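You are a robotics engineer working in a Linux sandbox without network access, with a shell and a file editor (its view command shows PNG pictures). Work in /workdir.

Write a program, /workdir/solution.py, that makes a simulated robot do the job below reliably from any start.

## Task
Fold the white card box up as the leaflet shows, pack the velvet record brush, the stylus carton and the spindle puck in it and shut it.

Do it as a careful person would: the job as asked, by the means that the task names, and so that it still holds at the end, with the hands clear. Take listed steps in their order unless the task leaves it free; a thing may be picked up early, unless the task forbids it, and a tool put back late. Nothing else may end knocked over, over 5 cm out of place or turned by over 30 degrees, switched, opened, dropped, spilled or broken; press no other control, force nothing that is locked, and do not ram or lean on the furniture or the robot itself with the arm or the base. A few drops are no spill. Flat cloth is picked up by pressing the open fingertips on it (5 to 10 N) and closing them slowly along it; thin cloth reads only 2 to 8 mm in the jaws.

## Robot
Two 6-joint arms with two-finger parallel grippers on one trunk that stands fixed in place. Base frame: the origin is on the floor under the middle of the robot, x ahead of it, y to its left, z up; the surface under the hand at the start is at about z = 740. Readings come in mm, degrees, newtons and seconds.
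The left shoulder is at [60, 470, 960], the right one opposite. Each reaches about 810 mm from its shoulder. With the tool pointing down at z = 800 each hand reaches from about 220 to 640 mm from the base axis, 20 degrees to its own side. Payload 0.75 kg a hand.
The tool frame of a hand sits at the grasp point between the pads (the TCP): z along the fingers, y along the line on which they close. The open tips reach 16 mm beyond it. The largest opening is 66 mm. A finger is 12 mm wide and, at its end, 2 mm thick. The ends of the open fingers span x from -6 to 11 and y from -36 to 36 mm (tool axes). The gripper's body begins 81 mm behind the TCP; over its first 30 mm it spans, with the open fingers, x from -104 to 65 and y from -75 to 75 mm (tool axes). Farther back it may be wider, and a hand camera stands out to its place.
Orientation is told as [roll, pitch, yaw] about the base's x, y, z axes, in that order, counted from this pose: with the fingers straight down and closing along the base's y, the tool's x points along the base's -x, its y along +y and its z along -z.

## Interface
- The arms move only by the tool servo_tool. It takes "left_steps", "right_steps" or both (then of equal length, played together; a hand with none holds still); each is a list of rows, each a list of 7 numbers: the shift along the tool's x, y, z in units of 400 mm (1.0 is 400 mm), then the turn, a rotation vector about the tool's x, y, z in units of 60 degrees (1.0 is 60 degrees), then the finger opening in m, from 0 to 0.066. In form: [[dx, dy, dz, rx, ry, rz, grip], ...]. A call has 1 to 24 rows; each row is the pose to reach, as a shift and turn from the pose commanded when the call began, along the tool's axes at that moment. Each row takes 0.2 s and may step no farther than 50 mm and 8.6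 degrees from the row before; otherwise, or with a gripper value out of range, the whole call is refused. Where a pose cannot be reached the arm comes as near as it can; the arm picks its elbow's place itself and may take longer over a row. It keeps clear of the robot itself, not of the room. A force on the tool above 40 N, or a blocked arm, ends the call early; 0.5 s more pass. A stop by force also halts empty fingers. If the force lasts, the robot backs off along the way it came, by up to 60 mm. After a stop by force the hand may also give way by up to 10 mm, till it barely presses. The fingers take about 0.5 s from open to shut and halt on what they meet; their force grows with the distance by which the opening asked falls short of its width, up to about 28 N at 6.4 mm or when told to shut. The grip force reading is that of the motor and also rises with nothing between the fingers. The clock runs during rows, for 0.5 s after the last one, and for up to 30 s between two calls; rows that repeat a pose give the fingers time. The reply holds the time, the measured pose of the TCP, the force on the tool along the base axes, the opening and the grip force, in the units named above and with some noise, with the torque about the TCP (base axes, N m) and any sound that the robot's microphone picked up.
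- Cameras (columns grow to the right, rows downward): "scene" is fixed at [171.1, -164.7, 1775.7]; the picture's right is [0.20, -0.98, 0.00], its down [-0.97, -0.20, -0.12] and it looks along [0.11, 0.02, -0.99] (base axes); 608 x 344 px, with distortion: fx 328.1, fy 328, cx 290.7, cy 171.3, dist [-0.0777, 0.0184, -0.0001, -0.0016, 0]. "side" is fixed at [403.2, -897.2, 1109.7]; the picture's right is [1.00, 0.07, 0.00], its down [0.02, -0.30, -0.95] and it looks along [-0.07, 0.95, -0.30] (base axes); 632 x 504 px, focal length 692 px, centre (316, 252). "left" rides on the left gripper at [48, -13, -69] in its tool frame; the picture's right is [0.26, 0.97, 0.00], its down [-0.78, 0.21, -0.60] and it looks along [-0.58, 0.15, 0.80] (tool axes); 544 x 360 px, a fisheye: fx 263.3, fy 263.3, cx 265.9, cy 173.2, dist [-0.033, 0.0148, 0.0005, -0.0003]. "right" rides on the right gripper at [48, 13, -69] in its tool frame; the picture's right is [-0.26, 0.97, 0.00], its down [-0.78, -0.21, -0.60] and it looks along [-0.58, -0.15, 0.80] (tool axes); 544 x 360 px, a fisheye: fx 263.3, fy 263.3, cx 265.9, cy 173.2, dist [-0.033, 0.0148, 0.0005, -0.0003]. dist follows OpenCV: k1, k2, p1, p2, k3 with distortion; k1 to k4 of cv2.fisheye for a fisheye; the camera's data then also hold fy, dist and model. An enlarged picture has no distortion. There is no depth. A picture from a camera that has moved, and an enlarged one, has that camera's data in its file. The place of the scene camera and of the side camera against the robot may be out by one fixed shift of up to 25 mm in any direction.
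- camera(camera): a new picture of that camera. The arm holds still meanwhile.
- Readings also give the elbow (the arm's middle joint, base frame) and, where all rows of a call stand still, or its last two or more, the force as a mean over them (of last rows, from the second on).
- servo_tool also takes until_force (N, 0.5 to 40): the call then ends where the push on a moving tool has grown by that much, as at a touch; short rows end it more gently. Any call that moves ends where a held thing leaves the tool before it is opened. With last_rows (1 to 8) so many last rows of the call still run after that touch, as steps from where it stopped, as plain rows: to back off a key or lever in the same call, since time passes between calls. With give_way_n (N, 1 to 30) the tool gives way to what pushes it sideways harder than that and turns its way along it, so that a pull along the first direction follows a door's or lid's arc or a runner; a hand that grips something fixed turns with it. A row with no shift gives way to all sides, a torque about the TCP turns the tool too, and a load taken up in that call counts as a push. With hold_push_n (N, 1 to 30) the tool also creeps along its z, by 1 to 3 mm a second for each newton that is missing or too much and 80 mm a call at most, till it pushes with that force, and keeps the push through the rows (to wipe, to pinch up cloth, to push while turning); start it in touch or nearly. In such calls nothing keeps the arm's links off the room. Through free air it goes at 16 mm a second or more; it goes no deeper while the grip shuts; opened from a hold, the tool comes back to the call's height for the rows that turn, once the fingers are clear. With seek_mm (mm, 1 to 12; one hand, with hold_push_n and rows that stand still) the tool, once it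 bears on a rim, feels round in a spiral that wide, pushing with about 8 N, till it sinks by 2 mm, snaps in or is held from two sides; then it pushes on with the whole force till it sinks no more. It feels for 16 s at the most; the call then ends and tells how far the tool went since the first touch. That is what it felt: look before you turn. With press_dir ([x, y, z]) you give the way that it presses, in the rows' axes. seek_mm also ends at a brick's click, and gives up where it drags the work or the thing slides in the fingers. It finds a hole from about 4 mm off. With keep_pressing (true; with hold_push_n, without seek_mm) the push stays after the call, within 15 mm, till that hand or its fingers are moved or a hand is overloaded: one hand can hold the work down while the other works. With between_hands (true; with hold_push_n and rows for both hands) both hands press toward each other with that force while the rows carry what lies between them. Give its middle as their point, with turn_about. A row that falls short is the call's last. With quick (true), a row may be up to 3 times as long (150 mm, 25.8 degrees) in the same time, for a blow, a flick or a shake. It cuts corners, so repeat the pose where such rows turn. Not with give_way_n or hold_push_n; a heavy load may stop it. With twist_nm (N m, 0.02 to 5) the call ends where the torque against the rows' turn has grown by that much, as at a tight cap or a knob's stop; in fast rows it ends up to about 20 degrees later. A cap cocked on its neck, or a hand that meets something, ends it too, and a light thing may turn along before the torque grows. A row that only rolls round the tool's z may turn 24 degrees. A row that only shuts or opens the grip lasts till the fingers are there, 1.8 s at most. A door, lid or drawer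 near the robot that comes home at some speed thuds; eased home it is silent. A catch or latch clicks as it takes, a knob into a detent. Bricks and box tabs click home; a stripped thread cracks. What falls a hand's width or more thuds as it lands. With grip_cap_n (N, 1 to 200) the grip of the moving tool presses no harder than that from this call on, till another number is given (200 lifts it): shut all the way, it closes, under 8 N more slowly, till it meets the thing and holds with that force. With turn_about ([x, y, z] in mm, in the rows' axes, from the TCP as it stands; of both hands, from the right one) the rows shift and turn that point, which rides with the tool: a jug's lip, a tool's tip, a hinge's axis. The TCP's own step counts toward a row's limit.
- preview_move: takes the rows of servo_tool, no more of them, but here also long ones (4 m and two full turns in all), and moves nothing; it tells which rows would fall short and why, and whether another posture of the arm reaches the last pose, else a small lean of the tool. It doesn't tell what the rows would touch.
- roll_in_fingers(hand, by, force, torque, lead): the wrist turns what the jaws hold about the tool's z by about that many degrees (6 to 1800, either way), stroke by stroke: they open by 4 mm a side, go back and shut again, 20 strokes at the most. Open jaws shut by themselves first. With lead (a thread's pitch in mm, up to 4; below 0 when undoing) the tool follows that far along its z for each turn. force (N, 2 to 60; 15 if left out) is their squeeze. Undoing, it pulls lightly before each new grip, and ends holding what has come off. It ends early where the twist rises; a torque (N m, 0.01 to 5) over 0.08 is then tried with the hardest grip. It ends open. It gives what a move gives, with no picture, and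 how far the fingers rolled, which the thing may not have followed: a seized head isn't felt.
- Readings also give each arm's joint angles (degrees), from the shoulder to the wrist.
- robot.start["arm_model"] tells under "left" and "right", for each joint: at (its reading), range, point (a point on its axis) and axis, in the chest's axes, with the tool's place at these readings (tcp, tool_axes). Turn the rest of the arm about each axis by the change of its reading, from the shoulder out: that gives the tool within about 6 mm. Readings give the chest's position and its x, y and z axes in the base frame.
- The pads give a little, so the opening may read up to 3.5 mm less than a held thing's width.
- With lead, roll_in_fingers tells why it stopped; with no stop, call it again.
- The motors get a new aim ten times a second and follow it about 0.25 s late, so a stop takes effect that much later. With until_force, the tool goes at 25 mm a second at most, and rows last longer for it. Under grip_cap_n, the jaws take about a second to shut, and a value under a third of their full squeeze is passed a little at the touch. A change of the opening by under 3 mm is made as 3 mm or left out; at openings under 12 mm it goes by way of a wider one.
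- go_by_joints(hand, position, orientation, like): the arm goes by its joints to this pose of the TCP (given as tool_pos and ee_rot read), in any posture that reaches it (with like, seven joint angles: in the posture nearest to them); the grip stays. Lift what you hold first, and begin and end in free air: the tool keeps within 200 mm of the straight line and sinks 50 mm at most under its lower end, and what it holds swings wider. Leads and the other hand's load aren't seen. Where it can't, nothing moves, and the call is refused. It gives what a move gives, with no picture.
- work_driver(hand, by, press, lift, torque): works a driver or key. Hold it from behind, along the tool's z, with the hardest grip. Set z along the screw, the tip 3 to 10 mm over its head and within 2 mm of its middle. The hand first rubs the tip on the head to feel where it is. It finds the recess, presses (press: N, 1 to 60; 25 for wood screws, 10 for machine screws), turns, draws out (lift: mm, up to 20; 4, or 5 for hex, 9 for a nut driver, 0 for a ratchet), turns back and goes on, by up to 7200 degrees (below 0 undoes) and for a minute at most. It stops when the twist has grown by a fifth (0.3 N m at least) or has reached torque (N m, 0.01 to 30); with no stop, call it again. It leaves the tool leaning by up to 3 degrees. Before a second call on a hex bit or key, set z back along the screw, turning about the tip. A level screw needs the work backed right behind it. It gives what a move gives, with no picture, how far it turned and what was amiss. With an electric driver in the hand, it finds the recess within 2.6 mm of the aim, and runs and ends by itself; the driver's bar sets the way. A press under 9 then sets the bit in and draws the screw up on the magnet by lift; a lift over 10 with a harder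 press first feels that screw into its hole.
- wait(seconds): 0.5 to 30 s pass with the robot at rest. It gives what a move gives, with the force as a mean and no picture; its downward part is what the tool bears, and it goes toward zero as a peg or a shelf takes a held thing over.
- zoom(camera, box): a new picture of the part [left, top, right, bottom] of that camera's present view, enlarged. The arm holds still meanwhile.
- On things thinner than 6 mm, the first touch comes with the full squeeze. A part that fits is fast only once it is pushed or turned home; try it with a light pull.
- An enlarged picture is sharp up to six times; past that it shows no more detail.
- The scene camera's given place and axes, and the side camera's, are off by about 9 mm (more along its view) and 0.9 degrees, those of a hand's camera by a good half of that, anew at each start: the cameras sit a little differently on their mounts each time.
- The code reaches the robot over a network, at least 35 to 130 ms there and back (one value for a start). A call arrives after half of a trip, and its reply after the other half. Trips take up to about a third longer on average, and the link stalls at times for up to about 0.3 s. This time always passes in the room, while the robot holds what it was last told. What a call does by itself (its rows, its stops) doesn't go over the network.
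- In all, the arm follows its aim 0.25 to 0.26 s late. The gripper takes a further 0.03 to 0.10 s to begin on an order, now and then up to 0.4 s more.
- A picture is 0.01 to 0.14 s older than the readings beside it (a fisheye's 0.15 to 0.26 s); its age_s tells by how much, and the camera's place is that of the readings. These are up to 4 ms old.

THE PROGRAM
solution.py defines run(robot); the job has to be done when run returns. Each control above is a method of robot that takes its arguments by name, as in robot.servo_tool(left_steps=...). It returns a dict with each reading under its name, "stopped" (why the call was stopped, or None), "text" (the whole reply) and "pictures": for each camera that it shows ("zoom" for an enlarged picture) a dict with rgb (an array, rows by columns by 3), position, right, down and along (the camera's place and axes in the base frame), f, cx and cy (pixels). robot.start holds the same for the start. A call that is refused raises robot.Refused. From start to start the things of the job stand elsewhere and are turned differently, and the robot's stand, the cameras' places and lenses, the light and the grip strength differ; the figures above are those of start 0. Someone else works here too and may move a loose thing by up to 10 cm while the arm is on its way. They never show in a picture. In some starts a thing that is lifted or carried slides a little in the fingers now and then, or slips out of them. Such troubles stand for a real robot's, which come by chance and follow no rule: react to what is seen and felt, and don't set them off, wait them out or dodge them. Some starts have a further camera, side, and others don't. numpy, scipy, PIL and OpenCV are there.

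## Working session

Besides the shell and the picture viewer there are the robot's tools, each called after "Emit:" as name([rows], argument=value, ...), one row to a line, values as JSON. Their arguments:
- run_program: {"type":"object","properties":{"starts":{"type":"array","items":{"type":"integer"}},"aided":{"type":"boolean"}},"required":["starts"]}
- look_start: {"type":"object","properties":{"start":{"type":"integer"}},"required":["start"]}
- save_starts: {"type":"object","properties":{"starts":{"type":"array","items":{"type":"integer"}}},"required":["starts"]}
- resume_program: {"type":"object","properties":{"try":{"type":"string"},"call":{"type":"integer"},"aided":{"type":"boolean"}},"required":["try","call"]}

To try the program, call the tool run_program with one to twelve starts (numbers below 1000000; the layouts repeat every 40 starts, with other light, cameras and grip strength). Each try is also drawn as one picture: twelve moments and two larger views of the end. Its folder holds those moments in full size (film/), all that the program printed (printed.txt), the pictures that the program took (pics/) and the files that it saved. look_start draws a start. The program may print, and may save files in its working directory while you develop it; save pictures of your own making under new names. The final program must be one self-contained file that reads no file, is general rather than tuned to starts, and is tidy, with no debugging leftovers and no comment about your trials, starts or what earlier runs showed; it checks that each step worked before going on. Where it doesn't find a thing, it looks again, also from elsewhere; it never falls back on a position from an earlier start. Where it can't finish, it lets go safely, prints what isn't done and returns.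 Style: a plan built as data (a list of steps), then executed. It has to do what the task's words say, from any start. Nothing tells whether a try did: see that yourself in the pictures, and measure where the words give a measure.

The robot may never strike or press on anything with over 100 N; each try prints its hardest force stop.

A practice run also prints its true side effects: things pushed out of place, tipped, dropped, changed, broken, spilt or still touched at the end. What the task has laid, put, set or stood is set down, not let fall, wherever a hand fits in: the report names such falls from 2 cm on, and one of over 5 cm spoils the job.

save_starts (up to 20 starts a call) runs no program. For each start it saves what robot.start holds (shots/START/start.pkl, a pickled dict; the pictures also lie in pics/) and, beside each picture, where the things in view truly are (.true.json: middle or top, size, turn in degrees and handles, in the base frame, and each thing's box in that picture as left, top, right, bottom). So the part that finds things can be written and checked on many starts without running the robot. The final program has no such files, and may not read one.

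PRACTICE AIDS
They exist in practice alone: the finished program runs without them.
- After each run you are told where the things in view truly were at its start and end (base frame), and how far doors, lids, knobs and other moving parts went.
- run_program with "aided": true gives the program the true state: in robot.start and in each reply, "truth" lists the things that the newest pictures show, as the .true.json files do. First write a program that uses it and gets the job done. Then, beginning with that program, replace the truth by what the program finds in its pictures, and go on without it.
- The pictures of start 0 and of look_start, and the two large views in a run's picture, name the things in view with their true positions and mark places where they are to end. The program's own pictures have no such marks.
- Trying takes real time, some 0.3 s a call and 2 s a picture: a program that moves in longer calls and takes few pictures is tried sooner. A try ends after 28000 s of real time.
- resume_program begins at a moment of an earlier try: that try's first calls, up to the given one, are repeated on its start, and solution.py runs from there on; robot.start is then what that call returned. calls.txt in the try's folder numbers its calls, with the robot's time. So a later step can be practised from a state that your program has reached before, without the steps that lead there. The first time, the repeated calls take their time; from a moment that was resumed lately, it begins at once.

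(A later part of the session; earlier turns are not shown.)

```bash
cd /workdir && ls src dev runs | head -120 && wc -l src/*.py && cmp solution.py bak/solution_104.py && echo same
```

```text
dev:
an1.py
an2.py
an3.py
an4.py
an5.py
an7.py
an8.py
an9.py
base.py
bot.py
bot2.py
cp.py
dbg.py
e1.py
e10.py
e11.py
e12.py
e13.py
e14.py
e15.py
e16.py
e2.py
e20.py
e21.py
e3.py
e4.py
e5.py
e6.py
e7.py
e8.py
e9.py
fin.py
flat.py
go.py
kin.py
lay.py
lidsim.py
mont.py
off.py
rect.py
rp.py
sk.py
sm.py
split.py
split2.py
sub.py
t1.py
t10.py
t11.py
t12.py
t13.py
t14.py
t15.py
t16.py
t17.py
t18.py
t19.py
t2.py
t20.py
t21.py
t22.py
t23.py
t24.py
t25.py
t26.py
t27.py
t28.py
t29.py
t3.py
t30.py
t31.py
t32.py
t33.py
t34.py
t35.py
t36.py
t4.py
t5.py
t6.py
t7.py
t8.py
t9.py
tk.py
x1.py
x2.py
x3.py

runs:
002_start0
003_start2
004_start5
005_start8
006_start8
007_start8
008_start8
009_start8
010_start8
011_start8
012_start8
013_start8
014_start8
015_start8
016_start8
017_start8
018_start8
019_start8
020_start8
021_start8
022_start8
023_start8
024_start8
025_start8
026_start8
027_start3
027_start5
027_start8
028_start8
029_start8
030_start8
    94 src/a_head.py
   395 src/b_arm.py
   156 src/c_box.py
   293 src/d_eye.py
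   136 src/e_room.py
   325 src/f_job.py
   184 src/g_items.py
   178 src/h_station.py
   391 src/i_fold.py
   218 src/j_lid.py
    61 src/k_plan.py
  2431 total
same
```

```bash
cd /workdir && cat src/h_station.py
```

```text
# ---------------------------------------------------------------- sliding the box to where the hands reach it

SIDE_STATION, MAIN_STATION = (408, 70, 3), (400, 2, 2)
STATIONS = np.array(list(product(range(340, 441, 4), range(-34, 111, 4), range(-9, 22, 3))), float)
FLAT_AREA = [(140, -139), (88, -197), (45, -275)]       # half widths and front ends, of the blank and the hand before it
WALLED_AREA = [(90, -100)]


def placed(places, points):
    """Where points given round a box at the origin lie for each of many places of the box."""
    c, s, (x, y, z) = cosd(places[:, 2:]), sind(places[:, 2:]), np.atleast_2d(points).T
    return np.dstack([places[:, :1] + c * x - s * y, places[:, 1:2] + s * x + c * y, z + 0 * c])


def work_gap(job, places, points):
    """How far points keep out of the area that the work needs, for the worst of some places of the box."""
    local = np.array([on_table(*place).local(points) for place in places])
    area = WALLED_AREA if job.locked else FLAT_AREA
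    return np.min([np.maximum(abs(local[..., 0]) - half, front - local[..., 1]) for half, front in area], axis=(0, 1))


def margins(job, steps, places):
    """How much room some steps have to spare with the box at each of the places."""
    box, room = job.box.moved((0, 0, 0)), job.room
    gaps = [room.leaflet_gap(placed(places, box.corners())).min(1) - 8,
            room.edge_gap(placed(places, box.frame(PANELS["floor"].corners))).min(1)]
    for hand, aim in (pose for step in steps for pose in step.poses(box)):
        gaps.append(job.leeway(hand, placed(places, aim.hull), placed(places, aim.wrist)[:, 0]))
    return np.min(gaps, axis=0)


def best_station(job, step):
    """The place for the box at which the step has most room, if it can be with the next ones too, and that room."""
    spare = margins(job, [step], STATIONS)
    good = np.flatnonzero(spare >= min(spare.max() - 2, 7))
    ahead = margins(job, [later for later in PLAN[PLAN.index(step):] if later.station == step.station], STATIONS[good])
    off = np.linalg.norm((STATIONS[good] - step.station) * [1, 1, 2], axis=1)
    best = good[(np.minimum(spare[good], 12) + np.clip(ahead, -5, 10) - 0.1 * off).argmax()]
    return STATIONS[best], spare[best]


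def in_the_way(job, item, places):
    return not item.level and work_gap(job, places, item.outline()).min() < 12


def park(job, item, places):
    """Set an item down within easy reach, clear of the box at all these places."""
    spots = np.array(list(product(range(270, 600, 15), range(-480, -120, 15), (0, 45, 90, 135))), float)
    moves = np.linalg.norm(spots[:, :2] - item.place[:2], axis=1)
    reach = np.linalg.norm(spots[:, :2] - SHOULDER["right"][:2], axis=1)
    foot, berth = (placed(spots, item.outline((0, 0, 0), room)) for room in ((0, 0), (8, 24)))
    gaps = [work_gap(job, places, foot).min(1) - 25, job.room.edge_gap(foot).min(1) - 12,
            job.room.leaflet_gap(berth).min(1) - 30]
    for another in job.items:
        if another is not item and another.place is not None:
            edges = another.outline(room=(4, 12))[::2, :2]
            gaps.append(np.linalg.norm(berth[:, ::2, None, :2] - edges, axis=3).min((1, 2)) - 8)
            gaps.append(np.linalg.norm(spots[:, :2] - another.place[:2], axis=1) - 70)
    spare = np.min(gaps, axis=0)
    cost = moves + 1.5 * (np.maximum(350 - spots[:, 0], 0) + np.maximum(reach - 480, 0)) - 8 * np.minimum(spare, 15)
    ranked = (spots[i] for i in np.argsort(cost + 1000 * (spare < 0)) if spare[i] > -8 and moves[i] > 20)
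    targets = list(islice((spot for spot in ranked if handy(job, item, spot, 10)), 40))
    if not targets:
        raise Trouble(f"there is no room to set the {item.name} aside")
    for _ in range(3):
        try:
            return move_item(job, item, targets)
        except NoGrip:
            drag(job, item, targets[0])


def slide_contacts(job, hand, target):
    """Aims at which the shut fingers can press on flat card and stay on it while the box goes to the target."""
    box, obstacles, found = job.box, job.obstacles(), []
    ends = [Box(place).frame for place in (box.place, target)]
    for name, y, wide in (("lid", 235, 55), ("lid", 175, 55), ("back wall", 108, 55), ("floor", 45, 45), ("floor", 0, 45),
                          ("floor", -45, 45), ("front wall", -108, 60), ("inner wall", -168, 60)):
        if box.panel(name).axes[2, 2] < cosd(5) or box.panel(name).origin[2] > TABLE + 5:
            continue
        for x in (0, -wide, wide):
            points = [end(x, y, CARD) for end in ends]
            for lean in (0, 10, -10, 20, -20, 30):
                aims = [fingertip(point, leaning(hand, points[0], lean) @ DOWN) for point in points]
                if (all(job.possible(hand, aim, 3) and job.room.edge_gap(aim.point) > 12 for aim in aims)
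                        and aims[0].gap(obstacles[obstacles[:, 2] > TABLE + 8]) > 6):
                    found.append((abs(lean) + abs(x) / 10, aims))
                    break
    return found


def slide(job, target):
    """Press on the card with both hands and slide it to the target; with one alone it cannot be turned."""
    arms, start = job.arms, job.box.place
    contacts = {hand: slide_contacts(job, hand, target) for hand in HANDS}
    choices = []
    for (cost, left), (more, right) in product(*contacts.values()):
        spread = left[0].point[1] - right[0].point[1]
        if spread > 100 and min(min(a.gap(b.hull), b.gap(a.hull)) for a, b in zip(left, right)) > 25:
            choices.append((cost + more - 0.15 * min(spread, 300), {"left": left[0], "right": right[0]}))
    if not choices:
        target = np.r_[start[:2] + unit(target[:2] - start[:2]) * min(np.linalg.norm(target[:2] - start[:2]), 80), start[2]]
        choices = [(cost, {hand: aims[0]}) for hand in HANDS for cost, aims in slide_contacts(job, hand, target)]
    if not choices:
        raise Trouble("no hand can slide the box")
    aims = min(choices, key=lambda choice: choice[0])[1]
    for hand in HANDS:
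        if hand in aims:
            job.hover(hand, aims[hand], 110)
        else:
            job.travel(hand, HOME[hand])
    job.look(*aims)
    if apart(start, job.box.place) > 15:
        raise Trouble("the box has been moved")
    for hand, aim in aims.items():
        job.press(hand, aim, 14)
    frames = [on_table(*place) for place in np.linspace(job.box.place, target, int(apart(start, target) / 7) + 2)]
    paths = {}
    for hand in aims:
        held = arms[hand].aim
        points = np.array([frame(frames[0].local(held.point)) for frame in frames])
        paths[hand] = [replace(held, point=point, push=held.push + 6 * unit(way))
                       for point, way in zip(points, np.gradient(points, axis=0))]
    arms.move_both(paths, 20, rest=2)
    short = {hand: (path[-1].point - arms[hand].now(path[-1]).point) * [1, 1, 0] for hand, path in paths.items()}
    if max(map(np.linalg.norm, short.values())) > 2.5:
        arms.move_both({hand: [path[-1].moved(np.clip(short[hand], -15, 15))] for hand, path in paths.items()}, 4, rest=2)
    job.tracker.expect("place", target, (8, 8, 3))
    job.let_go(*aims)
    for hand in aims:
        job.hover(hand, arms[hand].aim, 130)
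    job.look(*aims)


def bring(job, step):
    """Slide the box, if need be, to where the step can be done, and clear away what lies in the way."""
    for _ in range(6):
        here = job.box.place
        spare = margins(job, [step], here[None])[0] if apart(here, step.station) < 90 else -np.inf
        target, best = (here, spare) if spare >= 0 else best_station(job, step)
        stays = spare >= min(0, best - 4)
        places = [here] if stays else np.linspace(here, target, 6)
        blocking = [item for item in job.items if item.place is not None and in_the_way(job, item, places)]
        if blocking:
            job.travel("left", HOME["left"])
            park(job, blocking[0], [*places, MAIN_STATION])
        elif stays:
            return
        else:
            slide(job, target)
    raise Trouble("the box does not get to where the hands reach it")


class MakeRoom(Step):
    """Set aside what lies where the blank is to be folded, or where the hand could not take it upright later."""

    title = "make room for folding"

    def places(self, job):
        stations = [best_station(job, next(step for step in PLAN if step.station == station))[0]
                    for station in (SIDE_STATION, MAIN_STATION)]
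        return [*np.linspace(job.box.place, stations[0], 6), *stations]

    def awkward(self, job):
        places = self.places(job)
        return [item for item in job.items if in_the_way(job, item, places) or not handy(job, item, item.place, 3)]

    def done(self, job):
        return all(item.place is not None for item in job.items) and not self.awkward(job)

    def do(self, job):
        take_stock(job)
        for item in job.items:
            if item.place is None:
                spot(job, item)
        for item in sorted(self.awkward(job), key=lambda item: item.place[1]):
            park(job, item, self.places(job))
```

```bash
cd /workdir && cat src/g_items.py
```

```text
# ---------------------------------------------------------------- carrying the things

def take_stock(job):
    """Chart the table and find what things the scene camera shows."""
    view = job.overview()
    if job.match([view], (), [[], FAR_OFF], ROUGH) and max(job.box.angle.values()) < 4:
        job.room = Room(view, job.box)
    for item in job.items:
        notice(job, item, view, (440, -170), 380)


def notice(job, item, view, middle, reach):
    """Take the place of an item from a view, if that shows it."""
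    place = item.find(view, job.room, middle, reach)
    if place is None:
        return False
    item.level = CARD * (abs(job.box.frame.local(on_table(*place).origin)[:2]) < 80).all()
    if item.level:
        finer = item.find(view, job.room, place, 60, item.level)
        place = place if finer is None else finer
    if item.place is not None:
        place[2] = item.place[2] + wrap(place[2] - item.place[2], 180)
    item.place = place
    return True


def spot(job, item):
    """Find an item anywhere: with the scene camera, or else with the right hand's from several places."""
    item.place = None
    take_stock(job)
    for x, y in [(420, -200), (330, -300), (520, -260), (330, -80), (520, -40), job.box.place[:2]]:
        views = (gaze("right", np.array([x, y, TABLE]), Rz(yaw) @ DOWN, 330) for yaw in (45, 0, 90, -45, 135))
        aim = next((aim for aim in views if job.possible("right", aim, 10)), None)
        if item.place is None and aim:
            job.travel("right", aim)
            notice(job, item, job.shoot("right"), (x, y), 200)
    if item.place is None:
        raise Trouble(f"the {item.name} is not seen")


def sight(job, item, aim):
    """Find an item with the right hand drawn back from an aim at it. Returns whether it lies where it was expected."""
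    before = item.place
    job.hover("right", aim.moved(aim.axes @ [10, 0, -80]), 75)
    view = job.shoot("right")
    if not (notice(job, item, view, before, 70) or notice(job, item, view, before, 170)):
        spot(job, item)
    return apart(before, item.place) < 12


@dataclass
class Grip:
    """How the right hand holds an item: turned against its length, rolled across the fingers, pitched along them."""
    item: Item
    turned: float
    roll: float
    pitch: float

    @property
    def width(self):
        return self.item.size[self.turned % 180 == 0] / cosd(self.roll)

    def aim(self, place, level, play=0.0, **rest):
        span = min(self.width + play, WIDE)
        point = np.array([*place[:2], TABLE + level + (3.5 if self.roll else 5) + span * abs(sind(self.roll)) / 2])
        return replace(fingertip(point, Rz(place[2] + self.turned) @ Rx(self.roll) @ Ry(self.pitch) @ DOWN, span), **rest)

    def fits(self, job, place, level, play, obstacles):
        aim = self.aim(place, level, play)
        return job.possible("right", aim) and aim.gap(obstacles[obstacles[:, 2] > aim.point[2] - 1]) > 3

    def way(self, target, level, obstacles):
        """Aims that carry the item to above a target, no higher than what stands in the way asks for."""
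        item = self.item
        places = np.linspace(item.place, target, int(apart(item.place, target) / 15) + 2)
        near = np.linalg.norm(places[:, None, :2] - obstacles[:, :2], axis=2) < np.hypot(*item.size[:2]) / 2 + 22
        heights = np.where(near, obstacles[:, 2] - TABLE, max(item.level, level)).max(1) + 10
        heights = np.maximum.accumulate([max(heights[i:] - 22 * np.arange(len(heights) - i)) for i in range(len(heights))])
        return [self.aim(place, height, grip=0) for place, height in zip(places, heights)]


def grips(item, upright):
    """The ways to hold an item, the best first; upright: only those with which the hand fits into the box."""
    turns = range(0, 360, 45 if item.round else 180 if upright or item.size[0] > 54 else 90)
    rolls = (0,) if upright or item.round else (0, 8, -8, 15, -15)
    ways = [Grip(item, *way) for way in product(turns, rolls, range(-40, 41, 8))]
    return sorted(ways, key=lambda grip: 3 * abs(grip.roll) + abs(grip.pitch) + grip.width / 2)


def handy(job, item, place, spare):
    """Whether the item, lying at this place, can easily be taken for packing."""
    return any(abs(grip.pitch) <= 16 and job.possible("right", grip.aim(place, 0, 20), spare) for grip in grips(item, True))


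def choose_grip(job, item, targets, level, upright):
    """The best grip that takes the item from its place to one of the targets, with that target."""
    obstacles, symmetry = job.obstacles(item), 45 if item.round else 180
    for grip in grips(item, upright):
        if not grip.fits(job, item.place, item.level, 20, obstacles):
            continue
        for x, y, yaw in targets:
            turning = sorted(wrap(yaw - item.place[2] + np.arange(0, 360, symmetry)), key=abs)
            for target in (np.array([x, y, item.place[2] + by]) for by in turning if abs(by) < 140):
                if grip.fits(job, target, level, 10, obstacles):
                    way = grip.way(target, level, obstacles)
                    if all(job.possible("right", aim, -4) for aim in way):
                        if abs(np.diff([job.arms["right"].solve(aim) for aim in way], axis=0)).max() < 30:
                            return grip, target
    raise NoGrip(f"no grip takes the {item.name} to where it should go")


def pick_up(job, item, targets, level, upright):
    """Close the right hand on an item that is to go to one of the targets. Returns the grip and the target."""
    arms, arm = job.arms, job.arms["right"]
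    if item.place is None:
        spot(job, item)
    for _ in range(4):
        grip, target = choose_grip(job, item, targets, level, upright)
        if sight(job, item, grip.aim(item.place, item.level)):
            break
    else:
        raise Trouble(f"the {item.name} does not stay where it was seen")
    aim = grip.aim(item.place, item.level, 20)
    job.travel("right", aim.moved(22 * Z))
    arms.settle("right")
    arms.move("right", aim, step=7)
    if arm.now(aim).point[2] > aim.point[2] + 5:
        raise Trouble(f"a finger has come down on the {item.name}")
    arms.move("right", grip.aim(item.place, item.level, grip=0), rest=8, grip_cap_n=item.squeeze)
    if not -6 < arm.opening - grip.width < 4:
        raise Trouble(f"the fingers have missed the {item.name}")
    return grip, target


def set_down(job, grip, target, level):
    """Lower the held item on to its target, let it go and see where it has come to lie."""
    item, arms = grip.item, job.arms
    arms.move("right", grip.aim(target, level + 8, grip=0), step=15, carrying=True)
    arms.move("right", grip.aim(target, level - 1, grip=0), step=4)
    free = grip.aim(target, level, 10)
    arms.move("right", free, rest=2, grip_cap_n=200)
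    item.place, item.level = target, level
    arms.move("right", arms["right"].lifted(free, TABLE + 80), step=15)
    sight(job, item, grip.aim(target, level))


def move_item(job, item, targets, level=0.0):
    """Carry an item to the first of the targets that will do; those at a level above the table are in the box."""
    box = job.box
    grip, target = pick_up(job, item, targets, level, upright=level > 0)
    way = grip.way(target, level, job.obstacles(item))
    if level:
        job.watch("left")
    job.arms.move("right", *way, step=16, carrying=True)
    if level and not (job.match([job.shoot("left")], (), [NEAR_BY, FAR_OFF]) and apart(box.place, job.box.place) < 7):
        job.arms.move("right", *way[::-1], step=16, carrying=True)
        set_down(job, grip, item.place, item.level)
        raise Trouble("the box has been moved")
    set_down(job, grip, target, level)


def drag(job, item, goal):
    """Press on top of an item and draw it some way toward a goal, past what else lies there."""
    obstacles, way = job.obstacles(item), np.r_[goal[:2] - item.place[:2], 0]

    def clearance(shift):
        return min(np.linalg.norm(item.outline(item.place + shift)[:, None, :2] - obstacles[:, :2], axis=2).min(), 15)

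    shift = max((Rz(by) @ unit(way) * min(np.linalg.norm(way), 60) for by in (0, 25, -25, 50, -50)), key=clearance)
    for lean, side, heading in product(range(0, 61, 6), (0, 90, -90, 45, -45), range(0, 360, 15)):
        aim = fingertip(item.top, Rz(heading) @ Ry(-lean) @ Rz(side) @ DOWN)
        if all(job.possible("right", end, 3) and end.gap(obstacles) > 3 for end in (aim, aim.moved(shift))):
            break
    else:
        raise Trouble(f"the {item.name} is out of reach")
    if sight(job, item, aim):
        job.press("right", replace(aim, point=item.top), item.squeeze, flat=False)
        held = job.arms["right"].aim
        job.arms.move("right", held.moved(shift, push=held.push + 0.4 * item.squeeze * unit(shift)), step=6, rest=2)
        job.let_go("right")
        item.place = item.place + shift
        sight(job, item, aim.moved(shift))
```

```bash
cd /workdir && cat src/j_lid.py src/k_plan.py
```

```text
# ---------------------------------------------------------------- the back wall and the lid

LID_RANGES = [{"back wall": (0, 93), "lid": (0, 99)}]
LID_OPEN, LID_DOWN = [{"back wall": (24, 60), "lid": (6, 57)}], [{"back wall": (78, 93), "lid": (66, 99)}]


def hook(box):
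    """The right hand hooked over the front wall's top, where it keeps the box from sliding or tipping."""
    return Aim(box.frame(0, -76, WALL_TOP), box.frame.axes @ Rx(48) @ DOWN, 14, 1)


def unhook(job):
    """The fingers open first, for the wall's top may have wedged between them."""
    axes = job.box.frame.axes
    job.arms.move("right", replace(job.arms["right"].aim, span=28, push=np.zeros(3)), rest=2)
    job.let_go("right", shifts=(axes @ [0, -10, 8], axes @ [0, -55, 20]))


def lid_point(box, wall, lid, radius, x=0.0):
    """Where a finger's end lies on the lid's outside, at some radius from its crease."""
    return box.folded({"back wall": wall, "lid": lid}).panel("lid")(radius, -x, -CARD / 2) + 1.2 * box.frame.axes[:, 1]


def behind_lid(box, wall, lid, radius, lean=48, span=0.0):
    """The left hand behind the lid: under its far end as long as that lies flatter than the finger's back."""
    face, length = 115 - lean, PANELS["lid"].length
    point = lid_point(box, wall, lid, radius)
    if wall + lid < face:
        point = lid_point(box, wall, lid, length) - (length - radius) * box.frame.axes @ [0, cosd(face), sind(face)]
    return Aim(np.maximum(point, [-np.inf, -np.inf, TABLE + 4]), box.frame.axes @ Rx(-lean) @ DOWN, span, -1)


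class BackWall(Step):
    """Bend the back wall and the lid up from behind. Let go, they sink half way back and leave the box open."""

    title = "fold the back wall and the lid up"
    station = MAIN_STATION
    ranges = LID_RANGES
    RISE = [(6, 24, 129), (13, 32, 130), (20, 42, 132), (26, 52, 135), (24, 54, 70)]    # wall, lid, finger's radius
    PUSH = [(wall, max(68 - wall, 0), -6) for wall in (8, 18, 30, 42, 55, 68, 82, 98)]

    def poses(self, box):
        aims = [behind_lid(box, 0, 0, 154).moved(45 * Y), behind_lid(box, *self.PUSH[-1])]
        return [("left", aim) for aim in aims] + [("right", hook(box))] + Shut().poses(box)

    def done(self, job):
        return job.box.angle["back wall"] > 28

    def do(self, job):
        arms = job.arms
        job.watch("left")
        hold_down(job, "right", hook, 12, flat=False)
        job.look("left")
        if job.box.angle["back wall"] + job.box.angle["lid"] < 9:
            self.lift_end(job)
            job.watch("left")
            job.look("left", ranges=[{"back wall": (0, 9), "lid": (0, 27)}])
        box = job.box
        back = box.frame.axes[:, 1]
        under = behind_lid(box, box.angle["back wall"], box.angle["lid"], 127)
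        job.travel("left", under.moved(55 * back))
        rise = [stage for stage in self.RISE if sum(stage[:2]) > min(box.angle["back wall"] + box.angle["lid"], 75)]
        push = [behind_lid(box, *stage) for stage in self.PUSH]
        arms.move("left", under, *(behind_lid(box, *stage) for stage in rise), push[0].moved(9 * back), step=12)
        arms.move("left", *push, step=6, rest=10)
        arms.move("left", *push[:2:-1], push[3].moved(110 * back + 10 * Z), step=12)
        unhook(job)
        job.watch(*HANDS)
        job.look(*HANDS, ranges=LID_OPEN)

    @staticmethod
    def lift_end(job):
        arms, box = job.arms, job.box
        back, under = box.frame.axes[:, 1], behind_lid(box, 0, 0, 154)
        job.travel("left", under.moved(45 * back))
        arms.settle("left")
        arms.move("left", under.moved(2 * back), step=6)
        arms.move("left", *(behind_lid(box, 0, lid, 154) for lid in (5, 10, 20, 30, 42)), behind_lid(box, 6, 48, 154), step=8)
        arms.move("left", *(behind_lid(box, 0, lid, 154) for lid in (42, 30, 20)),
                  behind_lid(box, 0, 20, 154).moved(25 * back), step=10)


@dataclass
class Pack(Step):
    index: int
    station = MAIN_STATION

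    @property
    def title(self):
        return f"pack the {make_items()[self.index].name}"

    def poses(self, box):
        return Shut().poses(box)

    def done(self, job):
        item = job.items[self.index]
        return item.place is not None and self.clearance(job, item.place) > 1

    def clearance(self, job, place):
        """How far the item, at a place, keeps inside the walls and the flap's way, and off what has been packed."""
        item = job.items[self.index]
        inside = ([85, 72] - abs(job.box.frame.local(item.outline(place))[:, :2])).min()
        return min([inside] + [item.gap(packed, place) for packed in job.items[:self.index]])

    def do(self, job):
        item = job.items[self.index]
        job.watch(*HANDS)
        job.look(*HANDS)
        box = job.box
        shifts = sorted(product(range(-18, 19, 6), (0, -4, 4, 12, 24, 48, 72)), key=np.linalg.norm)
        targets = [(*box.frame(*np.add(item.berth[:2], shift), 0)[:2], box.place[2] + item.berth[2]) for shift in shifts]
        try:
            move_item(job, item, [target for target in targets if self.clearance(job, target) > 6], CARD)
        except NoGrip:
            if item.level:
                drag(job, item, targets[0])
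            else:
                park(job, item, [box.place])


class Shut(Step):
    """The left hand brings the lid over, the right one bends the flap in behind the front wall."""

    title = "shut the lid"
    station = MAIN_STATION
    ranges = LID_RANGES
    # gape, flap, push on the flap, push on the lid
    TUCK = [(25, 70, 2, 1), (25, 85, 3, 1), (25, 100, 3.5, 1.5), (23.5, 112, 4, 3), (18, 110, 4, 4), (13.5, 106, 4, 4.4)]

    @staticmethod
    def on_flap(box, gape, flap, push=0.0):
        point = box.folded({"back wall": 90, "lid": 90 - gape, "flap": flap}).panel("flap")(30, 0, -CARD / 2)
        axes = box.frame.axes
        return Aim(point - 1.2 * axes[:, 1], axes @ Rx(35) @ DOWN, finger=1,
                   push=push * axes @ [0, sind(flap - gape), -cosd(flap - gape)])

    @staticmethod
    def flush(box):
        """One finger on the front wall's top, the other on the lid."""
        return Aim(box.frame(0, -78, WALL_TOP), box.frame.axes @ DOWN, 20, -1)

    def poses(self, box):
        left = [behind_lid(box, wall, lid, 48, 42, 60) for wall, lid in ((41, 28), (90, 63))]
        right = [hook(box), self.on_flap(box, 25, 55), self.flush(box), Aim(box.frame(0, 0, 70), DOWN, 30)]
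        return [("left", aim) for aim in left] + [("right", aim) for aim in right]

    def done(self, job):
        return job.box.gape < 5 and job.box.angle["back wall"] > 82

    def do(self, job):
        job.watch(*HANDS)
        job.look(*HANDS)
        if job.box.gape > 14:
            self.bring_over(job)
            self.tuck(job)
            job.watch(*HANDS)
            job.look(*HANDS, ranges=LID_DOWN)
        if 2.5 < job.box.gape <= 14:
            job.press("right", self.flush(job.box), 10, flat=False)
            job.let_go("right")
            job.watch("right")
            job.look(*HANDS, ranges=LID_DOWN)

    @staticmethod
    def bring_over(job):
        arms = job.arms
        hold_down(job, "right", hook, 12, flat=False)
        job.look("left")
        box = job.box

        def behind(wall, lid, radius=48):
            return replace(behind_lid(box, wall, lid, radius, 42, 60), point=lid_point(box, wall, lid, radius))

        touch = behind(box.angle["back wall"], box.angle["lid"], 30)
        job.travel("left", touch.moved(box.frame.axes @ [0, 110, 10]))
        arms.move("left", touch, step=12)
        stages = [(wall, max(lid, box.angle["lid"] + 5), radius)
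                  for wall, lid, radius in ((60, 28, 31), (75, 32, 33), (89, 40, 36), (90, 48, 43), (90, 55, 48))]
        arms.move("left", *(behind(*stage) for stage in stages), step=6)
        unhook(job)
        arms.move("left", behind(90, 63), step=4)
        job.tracker.expect("back wall", 89, 3)
        job.tracker.expect("lid", 63, 5)
        job.watch("right")
        job.look("right", ranges=[{"lid": (45, 80)}])

    def tuck(self, job):
        arms, box = job.arms, job.box
        tip = arms["left"].now(arms["left"].aim).point
        radius, x = box.panel("lid").local(tip)[0] + 1, box.frame.local(tip)[0]
        y, z = box.frame.local(lid_point(box, 90, 67, radius))[1:]
        span = np.hypot(83.3 - y, z - 42)

        def on_lid(gape, ahead=0.0, down=2.0, play=0.0):
            """One finger on the lid, the other behind the back wall."""
            point = lid_point(box, 90, 90 - gape, radius, x)
            lean = np.degrees(np.arccos(min((83.3 + play - box.frame.local(point)[1]) / span, 1)))
            return Aim(point, box.frame.axes @ Rx(-lean) @ DOWN, span, -1, push=box.frame.axes @ [0, -ahead, -down])

        arms.move("left", on_lid(25), step=3, swing=2)
        job.look("right", ranges=[{"lid": (55, 82)}])
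        box = job.box
        back = box.frame.axes[:, 1]
        touch = self.on_flap(box, box.gape, box.angle["flap"])
        job.travel("right", touch.moved(-25 * back + 5 * Z))
        arms.settle("right")
        arms.move("right", touch, step=5)
        for gape, flap, push, down in self.TUCK:
            arms.move_both({"left": [on_lid(gape, push, down)], "right": [self.on_flap(box, gape, flap, push)]}, 4, rest=2)
        off = self.on_flap(box, *self.TUCK[-1][:2]).moved(-14 * back + 2 * Z)
        arms.move_both({"left": [on_lid(12, 1, 5)], "right": [off]}, 4, rest=2)
        arms.move("right", off.moved(-30 * back + 30 * Z))
        for gape, down in ((8, 6), (6, 6)):
            arms.move("left", on_lid(gape, 1, down, 1.5), step=4, swing=2)
        arms.move("left", arms["left"].aim.moved(6 * Z + 2 * back, push=np.zeros(3)), step=2)
        arms.move("left", arms["left"].aim.moved(60 * Z + 30 * back), step=10)


# ---------------------------------------------------------------- the plan

PLAN = [
    Survey(),
    Calibrate("left"),
    Calibrate("right"),
    MakeRoom(),
    Pinch("right side", rest=89, bend=138, squeeze=155, along=45, station=SIDE_STATION),
    Pinch("left side", rest=89, bend=138, squeeze=156, flip=-1, along=-58, station=SIDE_STATION),
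    Ear("right front ear", rest=82, bend=158),
    Ear("left front ear", rest=82, bend=158),
    Ear("right back ear", rest=91, bend=167),
    Ear("left back ear", rest=91, bend=167),
    Curl("inner wall", rest=9, bend=60, flip=-1, along=-5),
    FrontWall(),
    # the lid's own creases need the table under it, so they are made before it goes up
    Pinch("right wing", rest=90, bend=165, squeeze=159, deep=31),
    Pinch("left wing", rest=90, bend=165, squeeze=159, deep=31, flip=-1),
    Pinch("flap", rest=50, bend=103),
    BackWall(),
    Pack(0),
    Pack(1),
    Pack(2),
    Shut(),
]
TRIES = 6


def carry_out(job, step):
    """Try a step until it is seen to be done. After a try that fails, let go and find the box again."""
    for attempt in range(TRIES):
        try:
            if attempt:
                job.recover()
                if job.ready:
                    job.look_again(step.ranges)
            if not step.done(job):
                if step.station:
                    bring(job, step)
                step.do(job)
            if step.done(job):
                return True
        except (Trouble, ValueError, job.robot.Refused) as trouble:
            print(f"While trying to {step.title}: {trouble}")
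    return False


def run(robot):
    job = Job(robot)
    job.recover()
    for number, step in enumerate(PLAN):
        if not carry_out(job, step):
            print("Not done: " + "; ".join(later.title for later in PLAN[number:]) + ".")
            break
    else:
        print("The box is folded, packed and shut.")
    with suppress(Trouble, robot.Refused):
        job.recover()
        job.go_home()
```

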